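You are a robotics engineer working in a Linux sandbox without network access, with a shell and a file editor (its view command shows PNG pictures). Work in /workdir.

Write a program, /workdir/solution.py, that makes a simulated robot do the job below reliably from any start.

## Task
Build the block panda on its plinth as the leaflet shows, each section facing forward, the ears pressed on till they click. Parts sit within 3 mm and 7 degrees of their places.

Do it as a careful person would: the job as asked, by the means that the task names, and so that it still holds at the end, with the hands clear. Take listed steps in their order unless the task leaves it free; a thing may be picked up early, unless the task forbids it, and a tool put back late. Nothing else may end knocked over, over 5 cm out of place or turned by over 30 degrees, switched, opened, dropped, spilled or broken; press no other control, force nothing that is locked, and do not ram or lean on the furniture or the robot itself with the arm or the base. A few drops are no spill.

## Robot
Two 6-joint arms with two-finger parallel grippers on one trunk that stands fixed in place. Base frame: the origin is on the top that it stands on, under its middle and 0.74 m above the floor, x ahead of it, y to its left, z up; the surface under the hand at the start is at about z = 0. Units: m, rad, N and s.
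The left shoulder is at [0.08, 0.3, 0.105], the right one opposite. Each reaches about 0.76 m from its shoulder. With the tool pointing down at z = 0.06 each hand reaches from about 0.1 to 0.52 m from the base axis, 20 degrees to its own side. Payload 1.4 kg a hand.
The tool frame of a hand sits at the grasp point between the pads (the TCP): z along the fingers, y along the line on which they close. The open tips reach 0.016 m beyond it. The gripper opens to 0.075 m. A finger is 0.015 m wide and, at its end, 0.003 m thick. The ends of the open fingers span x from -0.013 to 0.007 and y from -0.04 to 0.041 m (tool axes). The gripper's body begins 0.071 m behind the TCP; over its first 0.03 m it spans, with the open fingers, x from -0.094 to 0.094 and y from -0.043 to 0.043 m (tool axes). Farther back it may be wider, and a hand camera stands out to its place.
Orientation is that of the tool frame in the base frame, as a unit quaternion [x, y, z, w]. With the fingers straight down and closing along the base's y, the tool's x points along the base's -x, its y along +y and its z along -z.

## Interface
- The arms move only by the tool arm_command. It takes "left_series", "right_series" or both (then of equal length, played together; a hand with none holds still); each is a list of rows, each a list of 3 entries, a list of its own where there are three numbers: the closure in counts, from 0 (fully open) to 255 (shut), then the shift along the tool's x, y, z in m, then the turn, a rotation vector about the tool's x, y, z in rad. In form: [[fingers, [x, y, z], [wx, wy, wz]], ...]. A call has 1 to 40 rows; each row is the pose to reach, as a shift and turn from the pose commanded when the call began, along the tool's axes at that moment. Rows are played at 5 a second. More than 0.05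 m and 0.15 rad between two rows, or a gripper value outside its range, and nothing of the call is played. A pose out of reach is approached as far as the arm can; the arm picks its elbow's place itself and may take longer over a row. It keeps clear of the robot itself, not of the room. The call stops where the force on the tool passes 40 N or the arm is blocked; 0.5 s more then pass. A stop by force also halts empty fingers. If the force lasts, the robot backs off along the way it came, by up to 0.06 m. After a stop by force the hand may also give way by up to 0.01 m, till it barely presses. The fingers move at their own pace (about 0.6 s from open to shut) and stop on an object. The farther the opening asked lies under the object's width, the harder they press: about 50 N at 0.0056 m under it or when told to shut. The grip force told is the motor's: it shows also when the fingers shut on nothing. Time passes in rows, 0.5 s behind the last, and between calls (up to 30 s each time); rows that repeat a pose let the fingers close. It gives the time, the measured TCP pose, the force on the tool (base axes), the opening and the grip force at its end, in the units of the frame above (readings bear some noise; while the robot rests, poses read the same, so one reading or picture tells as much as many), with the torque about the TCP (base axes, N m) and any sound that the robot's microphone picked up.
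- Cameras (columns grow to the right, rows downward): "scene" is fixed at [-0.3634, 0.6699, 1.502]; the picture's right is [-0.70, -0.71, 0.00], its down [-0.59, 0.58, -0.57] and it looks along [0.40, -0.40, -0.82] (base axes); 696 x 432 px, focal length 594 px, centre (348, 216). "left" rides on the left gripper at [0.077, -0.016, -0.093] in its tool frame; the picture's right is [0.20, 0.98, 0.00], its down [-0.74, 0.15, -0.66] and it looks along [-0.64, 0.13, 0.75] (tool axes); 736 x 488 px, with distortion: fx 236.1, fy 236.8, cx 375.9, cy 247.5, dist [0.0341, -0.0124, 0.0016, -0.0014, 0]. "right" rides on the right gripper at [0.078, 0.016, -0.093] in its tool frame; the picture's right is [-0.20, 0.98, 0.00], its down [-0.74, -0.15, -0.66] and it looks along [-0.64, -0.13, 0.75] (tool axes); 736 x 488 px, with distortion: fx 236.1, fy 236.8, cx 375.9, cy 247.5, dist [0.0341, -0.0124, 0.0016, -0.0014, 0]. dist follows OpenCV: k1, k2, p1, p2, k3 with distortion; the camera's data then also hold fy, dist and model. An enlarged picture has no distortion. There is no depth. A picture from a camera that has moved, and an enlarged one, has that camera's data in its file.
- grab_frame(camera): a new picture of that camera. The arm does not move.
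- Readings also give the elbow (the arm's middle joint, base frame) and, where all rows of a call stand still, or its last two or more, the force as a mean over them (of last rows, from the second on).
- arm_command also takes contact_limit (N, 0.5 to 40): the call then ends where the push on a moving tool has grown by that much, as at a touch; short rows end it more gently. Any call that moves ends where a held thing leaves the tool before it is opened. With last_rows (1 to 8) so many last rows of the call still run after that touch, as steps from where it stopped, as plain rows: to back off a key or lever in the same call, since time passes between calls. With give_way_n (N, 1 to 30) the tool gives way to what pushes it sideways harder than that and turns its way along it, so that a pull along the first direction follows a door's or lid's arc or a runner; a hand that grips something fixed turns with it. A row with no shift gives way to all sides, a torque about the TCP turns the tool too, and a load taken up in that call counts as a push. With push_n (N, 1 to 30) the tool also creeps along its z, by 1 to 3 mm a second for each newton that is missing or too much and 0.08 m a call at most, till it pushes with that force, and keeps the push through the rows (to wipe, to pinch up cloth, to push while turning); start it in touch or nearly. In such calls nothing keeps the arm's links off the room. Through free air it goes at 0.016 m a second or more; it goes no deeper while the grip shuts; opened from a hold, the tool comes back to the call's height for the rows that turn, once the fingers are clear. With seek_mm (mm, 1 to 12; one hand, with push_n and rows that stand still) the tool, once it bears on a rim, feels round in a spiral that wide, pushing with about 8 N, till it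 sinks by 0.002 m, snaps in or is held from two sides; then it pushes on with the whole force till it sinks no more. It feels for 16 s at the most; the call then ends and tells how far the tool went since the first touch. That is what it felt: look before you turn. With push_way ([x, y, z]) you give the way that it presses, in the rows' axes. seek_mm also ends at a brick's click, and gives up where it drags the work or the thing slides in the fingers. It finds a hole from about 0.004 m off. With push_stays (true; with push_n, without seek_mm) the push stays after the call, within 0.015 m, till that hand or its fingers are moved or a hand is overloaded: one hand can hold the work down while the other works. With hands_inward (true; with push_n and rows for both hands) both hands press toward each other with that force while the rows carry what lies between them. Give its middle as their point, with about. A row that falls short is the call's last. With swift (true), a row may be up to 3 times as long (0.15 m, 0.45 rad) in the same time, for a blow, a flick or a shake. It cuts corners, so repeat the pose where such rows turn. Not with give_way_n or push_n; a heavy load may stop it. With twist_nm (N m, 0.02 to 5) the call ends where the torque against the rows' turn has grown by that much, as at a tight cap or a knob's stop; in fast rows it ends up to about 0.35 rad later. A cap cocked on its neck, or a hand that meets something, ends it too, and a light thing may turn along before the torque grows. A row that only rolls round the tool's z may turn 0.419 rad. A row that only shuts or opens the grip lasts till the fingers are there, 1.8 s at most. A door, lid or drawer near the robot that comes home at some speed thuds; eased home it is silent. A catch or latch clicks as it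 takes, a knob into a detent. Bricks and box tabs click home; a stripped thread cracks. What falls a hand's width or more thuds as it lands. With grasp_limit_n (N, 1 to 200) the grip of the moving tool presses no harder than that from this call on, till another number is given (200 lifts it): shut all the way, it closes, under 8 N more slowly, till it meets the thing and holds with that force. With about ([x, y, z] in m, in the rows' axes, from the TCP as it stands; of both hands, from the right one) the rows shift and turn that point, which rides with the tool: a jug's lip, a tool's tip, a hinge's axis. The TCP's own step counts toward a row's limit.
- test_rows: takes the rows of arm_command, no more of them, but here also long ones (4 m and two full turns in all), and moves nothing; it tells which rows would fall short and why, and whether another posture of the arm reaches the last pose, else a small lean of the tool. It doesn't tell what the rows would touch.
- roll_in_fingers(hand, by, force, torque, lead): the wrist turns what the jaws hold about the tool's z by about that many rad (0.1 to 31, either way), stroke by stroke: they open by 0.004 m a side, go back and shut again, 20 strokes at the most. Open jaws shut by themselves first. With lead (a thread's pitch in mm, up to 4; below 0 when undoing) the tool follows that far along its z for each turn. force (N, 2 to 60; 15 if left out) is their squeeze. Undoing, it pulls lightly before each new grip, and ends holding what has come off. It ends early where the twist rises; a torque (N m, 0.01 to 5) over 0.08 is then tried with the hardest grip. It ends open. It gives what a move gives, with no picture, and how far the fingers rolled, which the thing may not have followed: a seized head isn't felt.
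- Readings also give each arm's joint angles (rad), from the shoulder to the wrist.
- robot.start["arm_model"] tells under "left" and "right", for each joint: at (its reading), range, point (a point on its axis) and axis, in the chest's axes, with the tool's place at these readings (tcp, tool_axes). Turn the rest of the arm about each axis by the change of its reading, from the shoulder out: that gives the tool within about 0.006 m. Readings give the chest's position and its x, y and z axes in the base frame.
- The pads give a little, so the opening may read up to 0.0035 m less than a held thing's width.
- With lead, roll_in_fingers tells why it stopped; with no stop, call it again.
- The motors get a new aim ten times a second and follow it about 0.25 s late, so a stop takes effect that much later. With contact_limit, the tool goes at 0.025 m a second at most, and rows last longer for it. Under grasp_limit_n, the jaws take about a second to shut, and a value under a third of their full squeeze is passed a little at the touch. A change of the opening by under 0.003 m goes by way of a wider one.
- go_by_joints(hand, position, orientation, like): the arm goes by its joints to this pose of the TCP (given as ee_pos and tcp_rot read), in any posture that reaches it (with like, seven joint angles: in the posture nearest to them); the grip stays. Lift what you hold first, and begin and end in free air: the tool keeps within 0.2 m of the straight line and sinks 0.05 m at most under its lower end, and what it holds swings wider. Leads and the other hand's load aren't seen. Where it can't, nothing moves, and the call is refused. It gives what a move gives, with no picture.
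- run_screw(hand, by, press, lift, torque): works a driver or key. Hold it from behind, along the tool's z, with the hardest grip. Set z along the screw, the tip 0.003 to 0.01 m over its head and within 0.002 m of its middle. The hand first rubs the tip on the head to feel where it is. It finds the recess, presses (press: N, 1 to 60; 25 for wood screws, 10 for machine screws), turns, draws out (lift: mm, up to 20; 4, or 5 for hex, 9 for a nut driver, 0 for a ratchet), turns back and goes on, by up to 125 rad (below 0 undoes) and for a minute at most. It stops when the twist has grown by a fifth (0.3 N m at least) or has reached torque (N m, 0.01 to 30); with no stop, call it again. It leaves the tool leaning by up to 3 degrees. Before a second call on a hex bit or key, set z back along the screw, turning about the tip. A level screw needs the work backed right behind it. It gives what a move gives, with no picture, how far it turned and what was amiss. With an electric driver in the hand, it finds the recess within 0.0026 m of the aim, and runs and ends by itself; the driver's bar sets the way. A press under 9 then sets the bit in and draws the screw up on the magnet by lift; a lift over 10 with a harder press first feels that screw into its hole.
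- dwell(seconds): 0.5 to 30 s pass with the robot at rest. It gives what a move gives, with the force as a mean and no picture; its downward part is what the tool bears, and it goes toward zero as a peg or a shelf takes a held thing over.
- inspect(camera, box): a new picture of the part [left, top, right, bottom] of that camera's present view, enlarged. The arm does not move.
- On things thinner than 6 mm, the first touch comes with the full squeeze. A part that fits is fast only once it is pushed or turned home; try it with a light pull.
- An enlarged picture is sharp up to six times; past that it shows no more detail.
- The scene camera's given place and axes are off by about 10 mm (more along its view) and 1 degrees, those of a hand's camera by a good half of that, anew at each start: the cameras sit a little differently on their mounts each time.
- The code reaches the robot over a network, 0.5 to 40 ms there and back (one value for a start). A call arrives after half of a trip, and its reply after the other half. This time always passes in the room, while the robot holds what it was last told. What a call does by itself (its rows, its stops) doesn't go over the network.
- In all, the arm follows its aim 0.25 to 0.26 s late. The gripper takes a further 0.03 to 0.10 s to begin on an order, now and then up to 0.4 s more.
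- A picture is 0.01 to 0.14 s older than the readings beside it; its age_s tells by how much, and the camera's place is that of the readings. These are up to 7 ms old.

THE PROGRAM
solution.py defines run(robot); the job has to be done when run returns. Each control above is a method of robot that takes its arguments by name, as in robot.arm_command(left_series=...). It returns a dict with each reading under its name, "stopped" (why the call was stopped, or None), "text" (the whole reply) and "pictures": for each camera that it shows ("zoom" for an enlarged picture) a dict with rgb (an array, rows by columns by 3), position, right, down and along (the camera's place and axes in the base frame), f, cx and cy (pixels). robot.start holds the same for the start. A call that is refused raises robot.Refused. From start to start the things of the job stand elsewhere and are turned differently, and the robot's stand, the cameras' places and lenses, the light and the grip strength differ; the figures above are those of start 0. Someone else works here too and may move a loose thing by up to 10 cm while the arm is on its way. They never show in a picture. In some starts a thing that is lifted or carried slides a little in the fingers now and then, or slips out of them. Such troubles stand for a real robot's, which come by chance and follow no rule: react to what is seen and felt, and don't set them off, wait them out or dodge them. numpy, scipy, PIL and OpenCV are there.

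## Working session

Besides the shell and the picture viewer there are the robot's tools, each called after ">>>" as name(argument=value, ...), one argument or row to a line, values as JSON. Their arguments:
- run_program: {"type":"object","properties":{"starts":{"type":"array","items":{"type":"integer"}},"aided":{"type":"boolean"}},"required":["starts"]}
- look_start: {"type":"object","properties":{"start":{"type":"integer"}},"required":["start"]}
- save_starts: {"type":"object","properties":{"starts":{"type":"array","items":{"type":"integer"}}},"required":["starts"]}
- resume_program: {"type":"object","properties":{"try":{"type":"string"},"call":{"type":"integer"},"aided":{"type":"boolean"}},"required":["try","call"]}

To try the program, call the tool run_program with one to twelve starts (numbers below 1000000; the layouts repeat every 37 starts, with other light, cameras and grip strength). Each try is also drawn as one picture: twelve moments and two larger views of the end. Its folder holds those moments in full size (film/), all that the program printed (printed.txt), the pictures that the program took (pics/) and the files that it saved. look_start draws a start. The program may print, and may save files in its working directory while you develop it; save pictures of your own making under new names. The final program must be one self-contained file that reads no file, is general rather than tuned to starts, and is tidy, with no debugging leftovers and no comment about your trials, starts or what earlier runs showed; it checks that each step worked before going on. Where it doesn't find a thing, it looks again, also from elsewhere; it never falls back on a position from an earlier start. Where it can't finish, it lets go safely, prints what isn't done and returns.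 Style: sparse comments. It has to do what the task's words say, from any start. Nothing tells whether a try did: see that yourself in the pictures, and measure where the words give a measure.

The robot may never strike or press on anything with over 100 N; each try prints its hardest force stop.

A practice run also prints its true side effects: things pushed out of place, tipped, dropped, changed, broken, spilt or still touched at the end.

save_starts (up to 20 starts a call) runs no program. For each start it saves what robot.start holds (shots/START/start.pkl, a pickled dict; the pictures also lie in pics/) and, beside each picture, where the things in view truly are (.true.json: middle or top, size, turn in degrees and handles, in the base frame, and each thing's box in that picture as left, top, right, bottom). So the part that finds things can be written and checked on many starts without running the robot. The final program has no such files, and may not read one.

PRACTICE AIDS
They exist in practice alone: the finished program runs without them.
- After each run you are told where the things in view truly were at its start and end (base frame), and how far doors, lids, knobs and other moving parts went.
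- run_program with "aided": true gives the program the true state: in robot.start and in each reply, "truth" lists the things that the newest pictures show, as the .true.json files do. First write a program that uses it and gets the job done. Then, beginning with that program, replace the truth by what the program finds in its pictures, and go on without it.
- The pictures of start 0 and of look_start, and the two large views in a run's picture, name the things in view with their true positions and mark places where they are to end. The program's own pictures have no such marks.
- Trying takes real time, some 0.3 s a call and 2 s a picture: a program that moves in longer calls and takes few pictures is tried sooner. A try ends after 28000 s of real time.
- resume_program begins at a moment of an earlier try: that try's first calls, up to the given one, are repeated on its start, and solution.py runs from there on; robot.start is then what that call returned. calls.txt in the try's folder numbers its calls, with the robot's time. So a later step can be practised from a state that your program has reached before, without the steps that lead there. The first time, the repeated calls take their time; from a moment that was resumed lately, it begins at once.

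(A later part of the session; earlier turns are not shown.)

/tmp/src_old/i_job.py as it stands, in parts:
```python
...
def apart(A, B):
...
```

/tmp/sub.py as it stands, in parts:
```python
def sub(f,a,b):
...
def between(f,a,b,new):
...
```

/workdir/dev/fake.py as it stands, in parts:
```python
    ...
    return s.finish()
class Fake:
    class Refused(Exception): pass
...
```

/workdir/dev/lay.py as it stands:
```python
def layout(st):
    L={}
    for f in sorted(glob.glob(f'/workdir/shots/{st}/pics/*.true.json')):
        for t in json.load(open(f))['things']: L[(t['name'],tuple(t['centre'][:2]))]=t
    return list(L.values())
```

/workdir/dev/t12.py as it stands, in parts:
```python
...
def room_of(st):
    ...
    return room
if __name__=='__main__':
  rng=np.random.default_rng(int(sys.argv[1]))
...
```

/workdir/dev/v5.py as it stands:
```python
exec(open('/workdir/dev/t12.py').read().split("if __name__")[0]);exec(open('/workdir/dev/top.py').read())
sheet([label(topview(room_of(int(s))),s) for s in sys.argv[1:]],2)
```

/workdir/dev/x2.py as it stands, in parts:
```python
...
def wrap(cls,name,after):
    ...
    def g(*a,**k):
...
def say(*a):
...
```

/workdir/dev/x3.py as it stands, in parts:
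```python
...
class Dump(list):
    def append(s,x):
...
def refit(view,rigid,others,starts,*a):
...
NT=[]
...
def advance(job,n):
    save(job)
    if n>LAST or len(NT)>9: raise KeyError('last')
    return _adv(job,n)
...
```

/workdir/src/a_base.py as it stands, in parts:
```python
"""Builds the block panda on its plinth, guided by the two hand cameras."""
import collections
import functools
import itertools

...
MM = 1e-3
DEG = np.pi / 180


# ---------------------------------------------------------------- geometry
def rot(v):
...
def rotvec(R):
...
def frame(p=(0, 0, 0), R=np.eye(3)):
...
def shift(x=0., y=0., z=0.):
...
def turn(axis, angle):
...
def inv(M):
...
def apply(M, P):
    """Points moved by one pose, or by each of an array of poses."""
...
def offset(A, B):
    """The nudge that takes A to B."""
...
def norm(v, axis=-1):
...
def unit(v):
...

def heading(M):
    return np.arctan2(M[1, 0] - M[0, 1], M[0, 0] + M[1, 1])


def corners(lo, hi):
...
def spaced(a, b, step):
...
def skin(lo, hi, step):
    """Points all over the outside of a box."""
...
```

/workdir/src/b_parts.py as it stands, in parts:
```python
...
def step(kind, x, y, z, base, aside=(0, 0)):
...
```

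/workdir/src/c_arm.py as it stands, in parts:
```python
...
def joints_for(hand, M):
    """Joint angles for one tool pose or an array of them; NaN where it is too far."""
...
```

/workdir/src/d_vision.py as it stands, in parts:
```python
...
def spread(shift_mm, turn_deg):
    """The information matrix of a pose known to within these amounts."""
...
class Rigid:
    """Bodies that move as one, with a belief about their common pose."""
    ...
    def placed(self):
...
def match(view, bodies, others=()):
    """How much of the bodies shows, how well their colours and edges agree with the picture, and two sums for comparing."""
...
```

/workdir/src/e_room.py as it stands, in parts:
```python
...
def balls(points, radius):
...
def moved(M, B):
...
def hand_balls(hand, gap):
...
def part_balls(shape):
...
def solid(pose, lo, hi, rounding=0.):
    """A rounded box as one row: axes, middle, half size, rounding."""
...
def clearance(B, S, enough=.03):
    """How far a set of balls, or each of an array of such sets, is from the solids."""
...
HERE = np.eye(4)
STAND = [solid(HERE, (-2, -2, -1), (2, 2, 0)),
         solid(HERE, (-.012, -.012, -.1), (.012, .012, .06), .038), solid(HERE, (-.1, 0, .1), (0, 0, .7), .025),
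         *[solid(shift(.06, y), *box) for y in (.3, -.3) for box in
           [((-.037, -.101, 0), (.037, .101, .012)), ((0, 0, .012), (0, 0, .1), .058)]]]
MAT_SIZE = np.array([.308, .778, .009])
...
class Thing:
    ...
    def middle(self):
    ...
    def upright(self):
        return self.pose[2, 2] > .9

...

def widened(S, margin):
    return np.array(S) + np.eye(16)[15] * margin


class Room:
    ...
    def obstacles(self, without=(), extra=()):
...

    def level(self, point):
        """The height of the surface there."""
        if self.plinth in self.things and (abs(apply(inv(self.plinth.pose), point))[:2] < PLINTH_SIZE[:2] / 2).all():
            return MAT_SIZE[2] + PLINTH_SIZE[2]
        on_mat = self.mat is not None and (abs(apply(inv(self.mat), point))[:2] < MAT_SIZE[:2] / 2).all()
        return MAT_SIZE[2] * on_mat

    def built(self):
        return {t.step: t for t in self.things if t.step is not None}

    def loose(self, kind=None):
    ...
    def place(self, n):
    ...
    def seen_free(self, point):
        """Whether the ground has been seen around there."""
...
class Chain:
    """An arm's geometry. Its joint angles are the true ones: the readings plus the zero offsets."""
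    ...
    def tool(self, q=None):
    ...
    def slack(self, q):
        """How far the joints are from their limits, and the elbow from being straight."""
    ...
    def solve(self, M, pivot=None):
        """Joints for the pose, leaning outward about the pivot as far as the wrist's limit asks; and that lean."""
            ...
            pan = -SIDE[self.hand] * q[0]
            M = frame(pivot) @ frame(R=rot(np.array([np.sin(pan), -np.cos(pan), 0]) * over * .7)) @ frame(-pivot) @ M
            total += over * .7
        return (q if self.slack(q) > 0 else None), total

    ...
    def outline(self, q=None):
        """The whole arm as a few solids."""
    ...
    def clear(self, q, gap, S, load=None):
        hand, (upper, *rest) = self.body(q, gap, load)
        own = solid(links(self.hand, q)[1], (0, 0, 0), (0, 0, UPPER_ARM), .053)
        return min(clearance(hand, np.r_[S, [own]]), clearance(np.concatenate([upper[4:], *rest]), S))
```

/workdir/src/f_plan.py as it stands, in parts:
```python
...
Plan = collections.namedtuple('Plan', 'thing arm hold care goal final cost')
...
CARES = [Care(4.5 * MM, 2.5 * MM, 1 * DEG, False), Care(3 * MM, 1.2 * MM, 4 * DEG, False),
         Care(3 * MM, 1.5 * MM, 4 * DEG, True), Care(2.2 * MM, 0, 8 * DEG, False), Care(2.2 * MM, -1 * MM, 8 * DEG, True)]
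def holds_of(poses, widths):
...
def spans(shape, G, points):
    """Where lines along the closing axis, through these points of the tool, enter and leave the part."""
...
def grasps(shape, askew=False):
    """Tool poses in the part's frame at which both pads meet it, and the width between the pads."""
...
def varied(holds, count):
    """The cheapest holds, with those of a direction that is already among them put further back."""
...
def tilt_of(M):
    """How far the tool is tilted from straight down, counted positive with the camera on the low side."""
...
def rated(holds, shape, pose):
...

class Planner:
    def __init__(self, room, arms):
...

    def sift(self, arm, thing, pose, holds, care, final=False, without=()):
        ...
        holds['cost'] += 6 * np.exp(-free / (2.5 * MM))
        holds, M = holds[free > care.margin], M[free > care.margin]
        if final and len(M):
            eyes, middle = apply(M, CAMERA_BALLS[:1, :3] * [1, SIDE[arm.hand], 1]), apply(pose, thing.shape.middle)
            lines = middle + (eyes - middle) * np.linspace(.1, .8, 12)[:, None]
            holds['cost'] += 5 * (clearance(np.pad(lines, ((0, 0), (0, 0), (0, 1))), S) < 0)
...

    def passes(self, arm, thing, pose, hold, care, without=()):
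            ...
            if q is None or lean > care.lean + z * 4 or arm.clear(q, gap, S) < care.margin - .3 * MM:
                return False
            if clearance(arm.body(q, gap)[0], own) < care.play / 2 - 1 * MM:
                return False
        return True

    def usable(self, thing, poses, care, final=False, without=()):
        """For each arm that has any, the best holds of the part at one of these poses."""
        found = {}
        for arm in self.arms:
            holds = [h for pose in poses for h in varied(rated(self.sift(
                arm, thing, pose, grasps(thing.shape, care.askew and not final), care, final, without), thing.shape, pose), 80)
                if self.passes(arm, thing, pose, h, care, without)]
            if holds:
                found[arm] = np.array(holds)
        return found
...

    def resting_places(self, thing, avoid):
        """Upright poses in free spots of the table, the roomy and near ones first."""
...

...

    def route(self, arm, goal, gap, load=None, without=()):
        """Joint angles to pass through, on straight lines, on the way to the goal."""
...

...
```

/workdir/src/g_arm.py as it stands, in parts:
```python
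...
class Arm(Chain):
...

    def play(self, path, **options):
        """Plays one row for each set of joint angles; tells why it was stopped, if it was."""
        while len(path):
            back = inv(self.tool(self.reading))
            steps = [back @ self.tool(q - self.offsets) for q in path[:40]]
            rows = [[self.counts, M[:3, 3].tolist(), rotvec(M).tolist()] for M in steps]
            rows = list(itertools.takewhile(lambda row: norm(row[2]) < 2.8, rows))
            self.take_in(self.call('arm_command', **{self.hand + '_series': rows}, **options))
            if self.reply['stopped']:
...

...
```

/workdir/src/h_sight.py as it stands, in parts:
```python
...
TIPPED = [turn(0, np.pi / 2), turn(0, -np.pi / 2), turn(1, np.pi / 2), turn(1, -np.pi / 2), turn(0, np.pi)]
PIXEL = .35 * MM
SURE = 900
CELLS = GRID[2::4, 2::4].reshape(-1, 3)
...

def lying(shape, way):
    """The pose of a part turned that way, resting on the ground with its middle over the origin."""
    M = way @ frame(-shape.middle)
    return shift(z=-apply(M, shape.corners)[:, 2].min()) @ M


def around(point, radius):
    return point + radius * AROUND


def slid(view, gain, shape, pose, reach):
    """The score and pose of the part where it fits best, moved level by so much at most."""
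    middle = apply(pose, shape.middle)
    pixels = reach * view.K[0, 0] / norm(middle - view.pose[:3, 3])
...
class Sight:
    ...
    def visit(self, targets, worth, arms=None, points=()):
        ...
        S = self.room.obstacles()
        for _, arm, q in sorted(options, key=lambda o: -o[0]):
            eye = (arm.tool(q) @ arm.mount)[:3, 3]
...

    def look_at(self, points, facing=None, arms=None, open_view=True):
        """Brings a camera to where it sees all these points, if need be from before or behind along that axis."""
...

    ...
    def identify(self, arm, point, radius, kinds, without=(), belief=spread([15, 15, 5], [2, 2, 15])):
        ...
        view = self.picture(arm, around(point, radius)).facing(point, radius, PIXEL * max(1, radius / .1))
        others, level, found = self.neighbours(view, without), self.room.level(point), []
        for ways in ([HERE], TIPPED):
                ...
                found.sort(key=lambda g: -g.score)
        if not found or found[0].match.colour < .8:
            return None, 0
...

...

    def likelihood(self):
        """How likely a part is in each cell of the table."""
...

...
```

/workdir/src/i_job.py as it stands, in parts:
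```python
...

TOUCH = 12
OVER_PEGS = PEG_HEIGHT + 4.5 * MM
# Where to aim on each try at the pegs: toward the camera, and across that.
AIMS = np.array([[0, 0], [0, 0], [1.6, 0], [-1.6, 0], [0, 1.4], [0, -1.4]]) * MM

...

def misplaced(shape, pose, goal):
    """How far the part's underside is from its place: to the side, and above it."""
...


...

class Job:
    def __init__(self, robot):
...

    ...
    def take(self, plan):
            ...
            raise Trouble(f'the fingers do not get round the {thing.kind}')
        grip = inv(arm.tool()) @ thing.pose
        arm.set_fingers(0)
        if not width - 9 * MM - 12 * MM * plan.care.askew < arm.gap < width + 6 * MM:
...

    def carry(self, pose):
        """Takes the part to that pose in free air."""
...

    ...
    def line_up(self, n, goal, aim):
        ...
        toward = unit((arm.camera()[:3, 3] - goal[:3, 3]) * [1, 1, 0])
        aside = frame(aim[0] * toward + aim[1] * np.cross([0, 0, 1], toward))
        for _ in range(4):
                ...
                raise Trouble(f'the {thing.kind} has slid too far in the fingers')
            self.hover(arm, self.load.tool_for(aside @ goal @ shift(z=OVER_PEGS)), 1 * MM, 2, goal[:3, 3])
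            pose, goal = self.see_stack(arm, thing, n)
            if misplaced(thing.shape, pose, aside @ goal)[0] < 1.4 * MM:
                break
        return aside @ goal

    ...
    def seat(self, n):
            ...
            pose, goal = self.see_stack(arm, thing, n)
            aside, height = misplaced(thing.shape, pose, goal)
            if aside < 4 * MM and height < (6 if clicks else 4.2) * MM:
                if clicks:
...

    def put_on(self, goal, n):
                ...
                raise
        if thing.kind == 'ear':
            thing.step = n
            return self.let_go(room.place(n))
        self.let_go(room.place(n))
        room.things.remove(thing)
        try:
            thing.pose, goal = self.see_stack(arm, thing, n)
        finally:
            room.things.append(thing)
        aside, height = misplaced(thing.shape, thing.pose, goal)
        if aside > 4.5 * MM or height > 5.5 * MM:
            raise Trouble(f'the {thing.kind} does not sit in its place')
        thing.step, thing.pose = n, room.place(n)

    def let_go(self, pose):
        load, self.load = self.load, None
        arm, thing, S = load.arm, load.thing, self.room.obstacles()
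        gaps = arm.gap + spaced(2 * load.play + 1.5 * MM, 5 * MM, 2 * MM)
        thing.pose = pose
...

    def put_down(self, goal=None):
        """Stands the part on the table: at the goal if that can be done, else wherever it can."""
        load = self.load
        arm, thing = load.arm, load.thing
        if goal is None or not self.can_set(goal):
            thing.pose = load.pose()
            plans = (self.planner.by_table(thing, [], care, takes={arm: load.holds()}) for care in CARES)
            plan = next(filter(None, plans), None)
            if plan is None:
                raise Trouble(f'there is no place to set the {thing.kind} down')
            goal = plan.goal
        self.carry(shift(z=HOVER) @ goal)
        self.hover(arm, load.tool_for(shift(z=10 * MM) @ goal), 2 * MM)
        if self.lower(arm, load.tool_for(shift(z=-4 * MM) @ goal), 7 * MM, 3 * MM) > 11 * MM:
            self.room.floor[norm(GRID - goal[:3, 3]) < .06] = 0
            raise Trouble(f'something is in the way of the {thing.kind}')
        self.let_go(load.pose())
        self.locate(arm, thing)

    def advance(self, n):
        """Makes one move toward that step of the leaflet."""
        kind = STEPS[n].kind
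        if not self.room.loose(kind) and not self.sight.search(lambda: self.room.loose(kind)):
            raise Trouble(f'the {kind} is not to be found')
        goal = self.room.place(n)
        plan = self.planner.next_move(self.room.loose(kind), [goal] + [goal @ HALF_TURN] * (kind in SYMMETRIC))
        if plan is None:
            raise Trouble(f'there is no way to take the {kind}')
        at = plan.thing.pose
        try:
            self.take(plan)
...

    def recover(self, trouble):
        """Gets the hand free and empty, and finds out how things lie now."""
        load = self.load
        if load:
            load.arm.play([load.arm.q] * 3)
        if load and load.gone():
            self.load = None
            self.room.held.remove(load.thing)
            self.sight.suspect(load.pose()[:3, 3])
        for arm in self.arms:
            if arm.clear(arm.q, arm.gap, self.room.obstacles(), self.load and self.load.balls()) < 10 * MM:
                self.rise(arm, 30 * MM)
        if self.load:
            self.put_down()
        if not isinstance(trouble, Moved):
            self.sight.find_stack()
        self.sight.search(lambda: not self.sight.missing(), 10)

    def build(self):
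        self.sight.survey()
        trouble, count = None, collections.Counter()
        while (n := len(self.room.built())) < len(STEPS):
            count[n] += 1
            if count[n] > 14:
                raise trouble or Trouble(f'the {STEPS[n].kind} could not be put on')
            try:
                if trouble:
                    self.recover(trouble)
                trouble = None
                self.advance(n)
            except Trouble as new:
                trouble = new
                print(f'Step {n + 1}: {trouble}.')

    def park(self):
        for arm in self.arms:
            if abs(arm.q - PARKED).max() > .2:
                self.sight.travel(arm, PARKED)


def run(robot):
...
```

View /workdir/m.png

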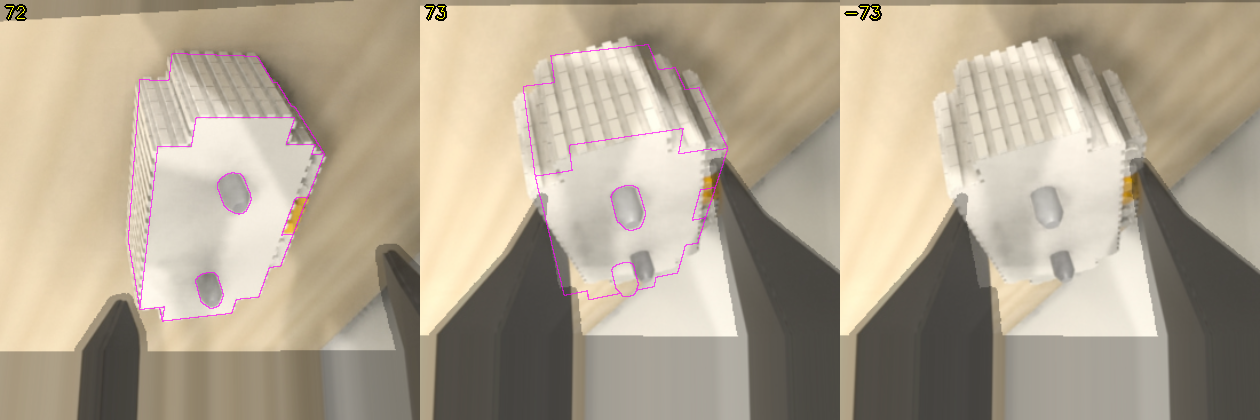

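```bash
cd /workdir; cat > /tmp/e1.py <<'E'
exec(open('/workdir/dev/sub.py').read())
# geometry helpers
sub('src/a_base.py','''def heading(M):''','''def about(point, v):
    """The turn by a rotation vector about a point."""
    return frame(point) @ frame(R=rot(v)) @ frame(-point)


def swing(a, b):
    """The rotation vector that takes the unit vector a to b."""
    axis = np.cross(a, b)
    return axis * np.arctan2(norm(axis), np.dot(a, b)) / max(norm(axis), 1e-9)


def nearest_axis(M, way):
    """That one of the six axis directions of M which lies closest to the way."""
    return max([*M[:3, :3].T, *-M[:3, :3].T], key=lambda axis: axis @ way)


def heading(M):''')
sub('src/a_base.py','''DEG = np.pi / 180
''','''DEG = np.pi / 180
UP = np.array([0., 0, 1])
''')
sub('src/e_room.py','''            M = frame(pivot) @ frame(R=rot(np.array([np.sin(pan), -np.cos(pan), 0]) * over * .7)) @ frame(-pivot) @ M
''','''            M = about(pivot, np.array([np.sin(pan), -np.cos(pan), 0]) * over * .7) @ M
''')
sub('src/e_room.py','(0, 0, UPPER_ARM), .053)','(0, 0, UPPER_ARM), .048)')
between('src/e_room.py','    def level(self, point):','    def built(self):','''    def level(self, point):
        """The height of the surface under the point."""
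        on_mat = self.mat is not None and (abs(apply(inv(self.mat), point))[:2] < MAT_SIZE[:2] / 2).all()
        tops = [apply(t.pose, hi)[2] for t in self.built().values() if t.pose[2, 3] < point[2] + .015
                for lo, hi in t.shape.boxes if (abs(apply(inv(t.pose), point) - (lo + hi) / 2) < (hi - lo) / 2)[:2].all()]
        return max([MAT_SIZE[2] * on_mat] + tops)

''')
sub('src/e_room.py','''def widened(S, margin):''','''def lying(shape, way):
    """The pose of a part turned that way, resting on the ground with its middle over the origin."""
    M = way @ frame(-shape.middle)
    return shift(z=-apply(M, shape.corners)[:, 2].min()) @ M


def settled(shape, pose):
    """The pose into which a part falls that is let go with an edge on the ground."""
    P = apply(pose, shape.corners)
    return about(P[P[:, 2].argmin()], swing(nearest_axis(pose, UP), UP)) @ pose


def widened(S, margin):''')
between('src/h_sight.py','def lying(shape, way):','def around(','')

# planner
sub('src/f_plan.py','''        holds, M = holds[free > care.margin], M[free > care.margin]
''','''        holds, M = holds[free > care.margin], M[free > care.margin]
        if len(M):
            holds['cost'] += 4 * np.exp(-clearance(moved(M, hand_balls(arm.hand, .06)[::5]), np.array(STAND[1:]), .06) / .015)
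''')
sub('src/f_plan.py','''                return False
        return True

    def usable(self, thing, poses, care, final=False, without=()):
        """For each arm that has any, the best holds of the part at one of these poses."""
        found = {}
        for arm in self.arms:
            holds = [h for pose in poses for h in varied(rated(self.sift(
                arm, thing, pose, grasps(thing.shape, care.askew and not final), care, final, without), thing.shape, pose), 80)
                if self.passes(arm, thing, pose, h, care, without)]
            if holds:
                found[arm] = np.array(holds)
        return found
''','''                return False
        return arm.may_reach(arm.solve(tool)[0])

    def usable(self, thing, poses, care, final=False, without=(), holds=None, count=40):
        """For each arm that has any, the best holds of the part at one of these poses."""
        holds = grasps(thing.shape, care.askew and not final) if holds is None else holds
        found = collections.defaultdict(list)
        for arm, pose in itertools.product(self.arms, poses):
            ranked = varied(rated(self.sift(arm, thing, pose, holds, care, final, without), thing.shape, pose), 80)
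            found[arm] += itertools.islice((h for h in ranked if self.passes(arm, thing, pose, h, care, without)), count)
        return {arm: np.array(holds) for arm, holds in found.items() if holds}
''')
between('src/f_plan.py','    def resting_places(','    def route(','''    def resting_places(self, thing, way, avoid):
        """Poses of the part, turned that way, in free spots of the table: the roomy and near ones first."""
        shape = thing.shape
        spots = [(x, y, self.room.level((x, y, 0))) for x in spaced(.08, .48, .02) for y in spaced(-.5, .6, .02)]
        turns = np.array([turn(2, a) @ lying(shape, way) for a in np.arange(0, 360, 30) * DEG])
        poses = (np.reshape([frame(p) for p in spots if self.room.seen_free(p)], (-1, 1, 4, 4)) @ turns).reshape(-1, 4, 4)
        if not len(poses):
            return poses, np.zeros(0)
        B = moved(poses, balls(skin(shape.lo, shape.hi, .024), 0))
        B[..., 2] = 12 * MM
        S = self.room.obstacles([thing], [*avoid, *widened(STAND[1:], .035)])
        free = clearance(B, S[S[:, 11] + abs(S[:, 6:9] * S[:, 12:15]).sum(1) + S[:, 15] > 11 * MM], .04)
        cost = 2 * np.exp(-(free - .01) / .012) + norm(poses[:, :3, 3] - thing.middle()) / .25 + self.rng.random(len(free))
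        order = np.argsort(cost)
        order = order[free[order] > .012]
        return poses[order], cost[order]

    def set_aside(self, thing, care, takes, leaves=None, way=HERE, avoid=()):
        """A move by one of the takes to a free spot at which one of the leaves, if they are given, can be had."""
        needs = [takes] if leaves is None else [leaves, takes]
        if not all(needs):
            return None
        poses, costs = self.resting_places(thing, way, avoid)
        for sets in needs:
            reach = np.any([arm.slack(joints_for(arm.hand, poses @ G)) > 10 * DEG
                            for arm, holds in sets.items() for G in varied(holds, 12)['pose']], 0)
            poses, costs = poses[reach], costs[reach]

        def best_at(pose, sets):
            ranked = sorted(((h['cost'], arm, h) for arm, holds in sets.items()
                             for h in self.sift(arm, thing, pose, holds, care)), key=lambda r: r[0])
            return next((r for r in ranked[:8] if self.passes(r[1], thing, pose, r[2], care)), None)

        plans = []
        for pose, cost in zip(poses[:400], costs):
            best = list(itertools.takewhile(bool, (best_at(pose, sets) for sets in needs)))
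            if len(best) == len(needs):
                plans.append(Plan(thing, *best[-1][1:], care, pose, False, cost + sum(b[0] for b in best)))
            if len(plans) == 10:
                break
        return min(plans, key=lambda p: p.cost, default=None)

    def by_table(self, thing, goals, care):
        """A move to a free spot from which one of the goals can then be reached."""
        takes = self.usable(thing, [thing.pose], care)
        return takes and self.set_aside(thing, care, takes, self.usable(thing, goals, care, True))

    def righting(self, thing, care):
        """A move that turns a tipped part by a quarter toward upright, or else takes it to where that can be done."""
        turns = quarter_turns(thing, care)
        for way, holds in turns:
            plan = self.set_aside(thing, care, self.usable(thing, [thing.pose], care, holds=holds), way=way)
            if plan:
                return plan
        takes = turns and self.usable(thing, [thing.pose], care)
        return takes and self.set_aside(thing, care, takes, dict.fromkeys(self.arms, varied(turns[-1][1], 40)), face_down(thing.pose))

    def clearing(self, thing, care, depth=2):
        """A move that takes away a neighbour which is in the way of every grasp."""
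        def free(without):
            return self.usable(thing, [thing.pose], care, without=without, count=1)

        near = sorted((t for t in self.room.loose() if t is not thing), key=lambda t: norm(t.middle() - thing.middle()))[:4]
        if free([]) or not free(near):
            return None
        avoid = [solid(frame(thing.middle()), (0, 0, -.1), (0, 0, .1), .14)]
        for group in filter(free, [*itertools.combinations(near, 1), *itertools.combinations(near, 2), near]):
            for other in group:
                plan = self.set_aside(other, care, self.usable(other, [other.pose], care), None, face_down(other.pose), avoid)
                plan = plan or depth > 1 and self.clearing(other, care, depth - 1)
                if plan:
                    return plan
        return None

    def next_move(self, parts, goals):
        """The next move toward having one of these parts at one of the goals."""
        for care in CARES:
            for way in (lambda t: self.direct(t, goals, care),
                        lambda t: self.by_table(t, goals, care) if t.upright() else self.righting(t, care),
                        lambda t: self.clearing(t, care)):
                plans = list(filter(None, map(way, parts)))
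                if plans:
                    return min(plans, key=lambda p: p.cost)
        return None

''')
sub('src/f_plan.py','''class Planner:''','''def face_down(pose):
    """The way in which the part lies, squared up."""
    up = nearest_axis(HERE, pose[2, :3])
    return turn(0, np.pi) if up[2] < 0 else frame(R=rot(swing(up, UP)))


def quarter_turns(thing, care):
    """Ways to let go of a tipped part so that it ends on a better face, each with the holds that can turn it there."""
    shape, size, up = thing.shape, thing.shape.hi - thing.shape.lo, thing.pose[2, :3]
    faces = [UP] if up[2] > -.7 else [np.array(v, float) for v in ((1, 0, 0), (-1, 0, 0), (0, -1, 0))]
    holds, out = grasps(shape), []
    holds = holds[(abs(up @ holds['pose'][:, :3, 1].T) < .3) & (up @ holds['pose'][:, :3, 2].T < -.3)]
    for share, face in itertools.product((.3, .6), faces):
        back = unit(up - face * (up @ face))
        lean = min(share * np.arctan2(abs(size @ back), abs(size @ face)), 28 * DEG)
        way = frame(R=rot(swing(face * np.cos(lean) + back * np.sin(lean), UP)))
        fit = holds[abs(face @ holds['pose'][:, :3, 1].T) < .3]
        for pose in (lying(shape, frame(R=thing.pose[:3, :3])), lying(shape, way)):
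            rows = (pose @ fit['pose'])[:, 2]
            B = hand_balls('left', .05)
            fit = fit[(rows[:, :3] @ B[:, :3].T + rows[:, 3:] - B[:, 3]).min(1) > care.margin + 2 * MM]
        out += [(way, fit)] * (len(fit) > 0)
    return out


class Planner:''')
sub('src/e_room.py','return self.pose[2, 2] > .9','return self.pose[2, 2] > .8')

# arm
sub('src/g_arm.py','''    def play(self, path, **options):
        """Plays one row for each set of joint angles; tells why it was stopped, if it was."""
        while len(path):
            back = inv(self.tool(self.reading))
            steps = [back @ self.tool(q - self.offsets) for q in path[:40]]
            rows = [[self.counts, M[:3, 3].tolist(), rotvec(M).tolist()] for M in steps]
            rows = list(itertools.takewhile(lambda row: norm(row[2]) < 2.8, rows))
''','''    def rows(self, path):
        back = inv(self.tool(self.reading))
        steps = [back @ self.tool(q - self.offsets) for q in path]
        return [[self.counts, M[:3, 3].tolist(), rotvec(M).tolist()] for M in steps]

    def may_reach(self, q):
        """Whether the robot, which keeps clear of its own body, lets the arm take that posture."""
        if self.clear(q, WIDEST, np.array(STAND[1:])) > .025:
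            return True
        above = np.array([q[0], -.2, 1.8, .9, np.pi / 2, q[5]])
        rows = self.rows([*np.linspace(self.q, above, 6)[1:], *np.linspace(above, q, 7)[1:]])
        text = self.call('test_rows', **{self.hand + '_series': rows})['text']
        return 'no clear posture' not in text or 'other arm' in text

    def play(self, path, **options):
        """Plays one row for each set of joint angles; tells why it was stopped, if it was."""
        while len(path):
            rows = list(itertools.takewhile(lambda row: norm(row[2]) < 2.8, self.rows(path[:40])))
''')
E
python /tmp/e1.py
sed -i 's/^if __name__==/Chain.may_reach=lambda s,q: s.clear(q,.06,np.array(STAND[1:]))>0\nif __name__==/' dev/t12.py
cat > dev/t14.py <<'E'
exec(open('/workdir/dev/t12.py').read().split("if __name__")[0])
rng=np.random.default_rng(int(sys.argv[1]));kinds=sys.argv[3:] or ['arm','leg','foot','ear']
for trial in range(int(sys.argv[2])):
    st=rng.integers(20);room=room_of(st);arms=[Chain(h) for h in HANDS];P=Planner(room,arms);pl=room.things[0]
    for a,b in zip(arms,arms[::-1]): a.other=b;a.offsets=rng.normal(size=6)*2*DEG
    kind=rng.choice(kinds);n=rng.choice([i for i,s in enumerate(STEPS) if s.kind==kind]);w=rng.integers(5)
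    for i in range(1,n):
        if room.loose(STEPS[i].kind): t=room.loose(STEPS[i].kind)[0];t.step=i;t.pose=room.place(i)
    if not room.loose(kind): continue
    t=room.loose(kind)[0];p=t.middle();t.pose=shift(*p[:2],room.level(p))@turn(2,rng.uniform(0,7))@lying(t.shape,TIPPED[w]);goal=room.place(n);res='';t0=time.time()
    for _ in range(6):
        m=P.next_move([t],[goal]+[goal@HALF_TURN]*(kind in SYMMETRIC))
        if not m: res+=' FAIL';break
        res+=' '+'*'*CARES.index(m.care)+('' if m.thing is t else '('+m.thing.kind+')')+m.arm.hand[0]+'[%d>%d]'%(tilt_of(m.thing.pose@m.hold['pose'])/DEG,tilt_of(m.goal@m.hold['pose'])/DEG)
        m.thing.pose=settled(m.thing.shape,m.goal);res+='%d'%round(m.thing.pose[2,2])
        if m.final: break
    print(st,kind,'way',w,p[:2].round(2),res,round(time.time()-t0,1),flush=True)
E
python dev/t14.py 1 14 > /tmp/a.txt 2>&1 & python dev/t14.py 2 14 > /tmp/b.txt 2>&1; wait; cat /tmp/a.txt /tmp/b.txt
```

```text
9 foot way 3 [ 0.16 -0.08]  r[-35>54]1 0.3
2 leg way 0 [ 0.22 -0.09]  r[36>-32]1 l[18>18]1 1.1
8 foot way 1 [0.15 0.1 ]  l[-36>54]1 0.2
11 foot way 4 [ 0.07 -0.09]  l[41>-36]0 r[-35>38]1 l[12>12]1 2.4
12 leg way 2 [ 0.21 -0.06]  r[30>-41]1 r[18>18]1 1.2
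17 arm way 1 [0.22 0.15]  l[36>-41]1 l[18>18]1 r[29>29]1 4.9
0 foot way 3 [0.24 0.17]  l[36>-38]1 l[18>18]1 1.1
5 leg way 3 [0.32 0.05]  l[-24>47]1 l[18>18]1 0.9
4 foot way 3 [ 0.17 -0.27]  r[0>0]0 r[-35>54]1 1.2
14 ear way 2 [ 0.15 -0.16]  r[-29>60]1 0.2
1 ear way 1 [ 0.16 -0.09]  l[18>18]0 r[30>-32]1 r[24>24]1 2.5
13 ear way 3 [0.17 0.19]  l[12>12]0 l[-29>60]1 2.7
14 arm way 1 [0.47 0.18]  l[-11>53]1 l[24>24]1 1.8
16 leg way 3 [0.4  0.06]  l[11>11]0 l[36>-35]1 l[18>18]1 2.6
4 foot way 0 [ 0.17 -0.27]  r[-12>-12]0 r[-30>46]1 r[-6>-6]1 1.4
19 arm way 2 [0.43 0.14]  r[41>-40]1 l[29>29]1 1.1
12 leg way 2 [ 0.21 -0.06]  l[36>-35]1 r[24>24]1 1.5
19 arm way 3 [ 0.38 -0.29]  r[-17>57]1 r[24>24]1 1.0
10 ear way 4 [ 0.3  -0.02]  r[41>-36]0 r[-24>66]1 1.1
5 leg way 4 [0.32 0.05]  l[-29>51]0 r[30>-41]1 l[18>18]1 2.0
13 arm way 0 [0.32 0.1 ]  l[-24>53]1 l[18>18]1 l[0>0]1 3.4
1 foot way 0 [ 0.29 -0.25]  r[42>-34]1 r[12>12]1 1.6
11 leg way 3 [0.21 0.21]  l[-24>47]1 l[12>11]1 l[18>18]1 4.8
7 foot way 3 [0.21 0.43]  l[12>12]0 l[48>-42]1 1.5
15 leg way 0 [ 0.34 -0.21]  r[-17>50]1 r[5>5]1 1.3
3 arm way 3 [ 0.38 -0.21]  r[30>-52]1 r[18>18]1 l[0>0]1 5.5
3 leg way 3 [0.39 0.34]  l[41>-29]1 l[0>0]1 1.2
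```

```bash
cd /workdir; cat > /tmp/e2.py <<'E'
exec(open('/workdir/dev/sub.py').read())
J='src/i_job.py'
sub('src/a_base.py','import collections\n','import collections\nimport contextlib\n')
between(J,'def misplaced(','class Job:','''def misplaced(n, pose, goal):
    """How far the underside of step n's part is from its place: to the side, and above it at the pegs."""
    shape, base, D = SHAPES[STEPS[n].kind], STEPS[STEPS[n].base], inv(goal) @ pose
    feet = corners(shape.lo, shape.hi)[::2] * [.7, .7, 1]
    pegs = apply(inv(STEPS[n].place) @ base.place, SHAPES[base.kind].pegs)
    pegs = pegs[(abs(pegs - shape.middle) < (shape.hi - shape.lo) / 2)[:, :2].all(1)]
    return norm((apply(D, feet) - feet)[:, :2]).max(), apply(D, pegs)[:, 2].max()


class Load:
    """A part between the fingers; grip is its pose in the tool's frame, origin the tool's pose when it was taken."""

    def __init__(self, arm, thing, origin, play):
        self.arm, self.thing, self.origin, self.play = arm, thing, origin, play
        self.grip, self.width = inv(origin) @ thing.pose, arm.gap

    def pose(self):
        return self.arm.tool() @ self.grip

    def tool_for(self, pose):
        return pose @ inv(self.grip)

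    def balls(self):
        return moved(self.grip, part_balls(self.thing.shape))

    def squared(self):
        """The grip with the part's faces flat against the pads."""
        across = HERE[:3, 1]
        grip = about(PAD, swing(nearest_axis(self.grip, across), across)) @ self.grip
        return shift(y=-np.mean(spans(self.thing.shape, inv(grip)[None], PAD[None]))) @ grip

    def gone(self):
        return self.arm.gap < min(self.width - 10 * MM, 12 * MM)

    def rigid(self):
        return Rigid(self.pose(), [(self.thing.shape, HERE)], in_axes(self.arm.tool(), spread([1, .15, 1], [.15, 1.5, .15])))

    def fit(self, view, rigid, others, more=()):
        """Finds the part in the fingers, in which it may have slid or swung."""
        pad = self.arm.tool() @ frame(PAD)
        slips = [pad @ shift(x * MM, 0, z * MM) @ turn(1, a * DEG) @ inv(pad) @ rigid.pose
                 for x, z, a in [(0, 6, 0), (0, 12, 0), (0, -6, 0), (6, 0, 0), (-6, 0, 0), (0, 0, 14), (0, 0, -14)]]
        m = refit(view, rigid, others, [offset(rigid.pose, pose) for pose in (*slips, *more)])
        self.grip = inv(self.arm.tool()) @ rigid.pose
        return m


''')
between(J,'        grip = inv(arm.tool()) @ thing.pose\n','    def carry(','''        origin = arm.tool()
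        arm.set_fingers(0)
        if not width - 9 * MM - 14 * MM * plan.care.askew < arm.gap < width + 6 * MM:
            arm.set_fingers(width + 2 * plan.care.play)
            raise Trouble(f'the {thing.kind} is not between the fingers')
        self.load = load = Load(arm, thing, origin, plan.care.play)
        self.room.things.remove(thing)
        self.room.held.append(thing)
        self.rise(arm, 30 * MM)
        rigid = Rigid(arm.tool() @ load.squared(), [(thing.shape, HERE)], spread(4, 8))
        view = self.close_view(arm, rigid.placed()[0], rigid.placed())
        if load.fit(view, rigid, self.sight.neighbours(view), [load.pose()]).edges < .15:
            self.put_back()
            raise Trouble(f'the {thing.kind} does not lie in the fingers as it should')

''')
sub(J,"np.cross([0, 0, 1], toward))","np.cross(UP, toward))")
sub(J,'''            self.hover(arm, self.load.tool_for(aside @ goal @ shift(z=OVER_PEGS)), 1 * MM, 2, goal[:3, 3])
            pose, goal = self.see_stack(arm, thing, n)
            if misplaced(thing.shape, pose, aside @ goal)[0] < 1.4 * MM:
''','''            over = aside @ goal @ shift(z=OVER_PEGS)
            self.hover(arm, self.load.tool_for(over), 1 * MM, 2, over[:3, 3])
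            pose, goal = self.see_stack(arm, thing, n)
            if misplaced(n, pose, aside @ goal)[0] < 1.4 * MM:
''')
sub(J,'''            aside, height = misplaced(thing.shape, pose, goal)
            if aside < 4 * MM and height < (6 if clicks else 4.2) * MM:''','''            aside, height = misplaced(n, pose, goal)
            if aside < 4 * MM and height < (6 if clicks else 5) * MM:''')
between(J,"        if thing.kind == 'ear':\n            thing.step = n",'    def let_go(','''        if thing.kind == 'ear':
            thing.step = n
        self.let_go(room.place(n))
        if thing.step is None:
            self.check_seat(arm, thing, n)

    def check_seat(self, arm, thing, n):
        """Enters the part as built if it sits in its place with the fingers off."""
        self.room.things.remove(thing)
        try:
            thing.pose, goal = self.see_stack(arm, thing, n)
        finally:
            self.room.things.append(thing)
        if max(misplaced(n, thing.pose, goal)) > 4.5 * MM or norm(offset(thing.pose, goal)[3:]) > 6 * DEG:
            raise Trouble(f'the {thing.kind} does not sit in its place')
        thing.step, thing.pose = n, self.room.place(n)

''')
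between(J,'    def put_down(','    def advance(','''    def put_down(self, goal=None):
        """Stands the part on the table: at the goal if that can be done, else wherever it can."""
        load = self.load
        arm, thing = load.arm, load.thing
        if goal is None or not self.can_set(goal):
            thing.pose, takes = load.pose(), {arm: holds_of([inv(load.squared())], load.width + 2 * MM)}
            plans = (self.planner.set_aside(thing, care, takes, None, way)
                     for way in (HERE, face_down(load.origin @ load.grip)) for care in CARES[::3])
            goal = next((plan.goal for plan in plans if plan), None)
        if goal is None:
            return self.put_back()
        self.carry(shift(z=HOVER) @ goal)
        self.hover(arm, load.tool_for(shift(z=10 * MM) @ goal), 2 * MM)
        if self.lower(arm, load.tool_for(shift(z=-4 * MM) @ goal), 7 * MM, 3 * MM) > 11 * MM:
            self.room.floor[norm(GRID - goal[:3, 3]) < .06] = 0
            self.sight.suspect(goal[:3, 3])
            raise Trouble(f'something is in the way of the {thing.kind}')
        self.let_go(settled(thing.shape, load.pose()))
        self.locate(arm, thing)

    def put_back(self):
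        """Returns the part to where it was taken from, and looks for it anew."""
        load = self.load
        if apart(load.arm.tool(), load.origin) > .05:
            self.carry(shift(z=HOVER) @ load.origin @ load.grip)
        self.lower(load.arm, load.origin, 3 * MM, 3 * MM)
        self.let_go(load.pose())
        self.sight.forget(load.thing)

''')
sub(J,'''        if plan is None:
            raise Trouble(f'there is no way to take the {kind}')
''','''        if plan is None:
            self.sight.second_look(min(self.room.loose(kind), key=lambda t: t.looks))
            raise Trouble(f'there is no way to take the {kind}')
''')
between(J,'    def recover(',None,'''    def recover(self, trouble):
        """Gets the hand free and empty, and finds out how things lie now."""
        load = self.load
        if load:
            load.arm.play([load.arm.q] * 4)
        fallen = load and load.gone() and load.pose()
        if load and load.gone():
            self.load = None
            self.room.held.remove(load.thing)
        for arm in self.arms:
            if arm.clear(arm.q, arm.gap, self.room.obstacles(), self.load and self.load.balls()) < 10 * MM:
                self.rise(arm, 30 * MM)
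        if self.load:
            self.put_down()
        elif load:
            self.sight.find_fallen(load.thing.kind, fallen[:3, 3])
        if not isinstance(trouble, Moved):
            self.sight.find_stack()
        self.sight.search(lambda: not self.sight.missing(), 10)

    def build(self):
        self.sight.survey()
        trouble, moves = None, collections.Counter()
        while (n := len(self.room.built())) < len(STEPS):
            moves[n] += 1
            if moves[n] > MOST_MOVES:
                raise trouble or Trouble(f'the {STEPS[n].kind} could not be put on')
            try:
                if trouble:
                    self.recover(trouble)
                trouble = None
                self.advance(n)
            except FAULTS as new:
                trouble = new
                print(f'Step {n}: {trouble}.')

    def withdraw(self):
        """Leaves both hands empty and out of the way."""
        for attempt in (self.put_down, self.put_back):
            with contextlib.suppress(*FAULTS):
                if self.load:
                    attempt()
        with contextlib.suppress(*FAULTS):
            if self.load:
                self.lower(self.load.arm, shift(z=-.14) @ self.load.arm.tool(), 5 * MM)
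                self.let_go(self.load.pose())
        for arm in self.arms:
            with contextlib.suppress(*FAULTS):
                if abs(arm.q - PARKED).max() > .2:
                    self.sight.travel(arm, PARKED)


def run(robot):
    job = Job(robot)
    try:
        job.build()
        print('The panda is built.')
    except FAULTS as trouble:
        left = [step.kind for n, step in enumerate(STEPS) if n and n not in job.room.built()]
        print(f'Not done, because {trouble}. Not put on: {", ".join(left)}.')
    job.withdraw()
''')
sub(J,'TOUCH = 12\n','TOUCH = 12\nMOST_MOVES = 18\nFAULTS = (Trouble, ValueError, cv2.error)\n')
sub(J,'''        fallen = load and load.gone() and load.pose()
        if load and load.gone():
''','''        if load and load.gone():
''')
sub(J,"load.thing.kind, fallen[:3, 3])","load.thing.kind, load.pose()[:3, 3])")
H='src/h_sight.py'
sub(H,'PIXEL = .35 * MM\n','LEANING = [turn(axis, angle * DEG) for axis in (0, 1) for angle in (-18, 18)]\nPIXEL = .35 * MM\n')
between(H,"        others, level, found = self.neighbours(view, without)","        if not found or found[0].match.colour < .8:",'''        others, level = self.neighbours(view, without), self.room.level(point)
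        found = guesses(view, point, radius / 2, kinds, [HERE], level, others, belief)
        for ways, enough in [(TIPPED, 1 if 'foot' in kinds else .36), (LEANING, .27)] * ('plinth' not in kinds):
            if not found or found[0].match.edges < enough:
                found += guesses(view, point, radius / 2, kinds, ways, level, others, spread([15, 15, 6], [10, 10, 15]))
                found.sort(key=lambda g: -g.score)
''')
between(H,"        for _, arm, q in sorted(options, key=lambda o: -o[0]):","    def look_at(",'''
        def free(arm, q):
            eye = (arm.tool(q) @ arm.mount)[:3, 3]
            lines = [balls(p + np.outer(np.linspace(.2, 1, 20), eye - p), 0) for p in points]
            return (self.in_zone(arm.tool(q)[:3, 3]) and arm.clear(q, WIDEST, np.r_[S, arm.other.outline(PARKED)]) > .025
                    and all(clearance(B, S) > .004 for B in lines))

        ranked = (option[1:] for option in sorted(options, key=lambda o: -o[0]) if free(*option[1:]))
        for arm, q in itertools.islice(ranked, 3):
            with contextlib.suppress(Trouble):
                arm.open_to(WIDEST)
                self.travel(arm, q)
                return arm
        return None

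''')
sub(H,'''    def likelihood(self):''','''    def find_fallen(self, kind, point):
        """Looks whether a part that fell from there lies on what is built, and has the search begin below."""
        self.suspect(point)
        tops = [apply(t.pose, UP * (t.shape.hi[2] + .012)) for n, t in self.room.built().items() if n]
        for top in sorted(tops, key=lambda top: norm(top - point)):
            if kind in self.missing() and norm((top - point)[:2]) < .08 and self.room.level(top + UP) < top[2]:
                arm = self.look_at(np.r_[[top], around(top, .03)])
                best, lead = self.identify(arm, top, 1, [kind]) if arm else (None, 0)
                if best and best.match.seen > .8 and best.match.edges > .25:
                    self.admit(arm, best, lead)

    def likelihood(self):''')
E
python /tmp/e2.py; sed -i 's/^class Fake:/del Chain.may_reach\nclass Fake:\n    def test_rows(s,**k): return dict(text="")/' dev/fake.py; sed -i 's/len(NT)>9/len(NT)>14/' dev/x3.py
cat >> dev/x3.py <<'E'
wrap(Arm,'may_reach',lambda r,dt,arm,q: dt>.05 and say('  reach',arm.hand[0],r))
_rec=Job.recover
def recover(job,t):
    if not isinstance(t,Trouble): NT.append(t);traceback.print_exception(t,limit=-3,file=sys.stdout)
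    if len(NT)>14: raise KeyError('last')
    return _rec(job,t)
Job.recover=recover
E
(python dev/f1.py 9 > /tmp/a.txt 2>&1 &  python dev/t12.py 3 0 1 8 9 11 13 15 > /tmp/b.txt 2>&1; wait); cat /tmp/a.txt /tmp/b.txt
```

```text
n 16 max err [1.3 1.2 1.  0.1 0.2 0.3] bad []
survey views 32 real 120
  FAKE touch -4.5 right [ 0.472 -0.507  0.028]
The panda is built.
real 306 calls 412
[array([ 0.3, -0.3,  1.3,  0.2, -1.1,  0.7]), array([ 2.6,  1.9, -1.4, -2.5, -1.2,  0.1])] 513.9999999999843 409 305.9030911922455
 0 r23 r22 r23 l12 r23 l23l14 l23 (scarf)r13r22r23 l22 r12 l23 r21r23 r22 r22 l23 15.7
 1 l13 r23 r13 r23 r23 r23 r33 r23 l23 l23l23 l23 r13 r12r13 r23 r23 14.0
 8 r23 r23 l22 r23r23 r22 l23 r23 l23 l22 r22 r23 r23 r23 l23 none 6.0
 9 r23 **r13r13 l23 r23 l23 **r23r23 l23 r23 l22 r22 l22 r23 r13 l22 r23 8.5
11 **l23l23 r23l23 l23 r23 l23 l22 l23 r23 l12 l22 l12 r23 r22r23 l12 r23l23 14.4
13 l13 l23 l23 l13l13 l13 l23l23 l23 none l12 *r22l23 l13l13 l23 r22l23 r22l23 l12l12 31.4
15 l23 r23 r21r2! none l23 r24 l23 l23 l23 r12 l23 r13 r13 r22 *l23l13 11.5
```

```bash
cd /workdir; cat > /tmp/t.py <<'E'
import sys;sys.argv=['x','3']+'0 1 8 9 11 13 15'.split()[6:]
src=open('/workdir/dev/t12.py').read()
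a,b=src.split("if __name__")
exec(a)
_r=Planner.route
def route(s,arm,goal,gap,load=None,without=()):
    r=_r(s,arm,goal,gap,load,without)
    if r is None:
        S=s.room.obstacles(without,arm.other.outline())
        for q in (arm.q,goal):
            print('q',q.round(2),arm.tool(q)[:3,3].round(3),tilt_of(arm.tool(q))/DEG,[round(arm.clear(x,gap,S,load)/MM,1) if x is not None else None for x in [arm.solve(shift(z=z)@arm.tool(q))[0] for z in (0,.01,.025,.05,.09,.14)]])
    return r
Planner.route=route
for seed in '345':
  sys.argv[1]=seed;exec("if __name__"+b)
E
python /tmp/t.py
```

```text
15 l23 r23 r21r2! none l23 r24 l23 r23 l23 r12 l23 r13 r13 r22 *l23l13 8.2Traceback (most recent call last):
  File "/tmp/t.py", line 15, in <module>
    sys.argv[1]=seed;exec("if __name__"+b)
                          ~~~~~~~~~~~~~^~
TypeError: can only concatenate str (not "Chain") to str
```

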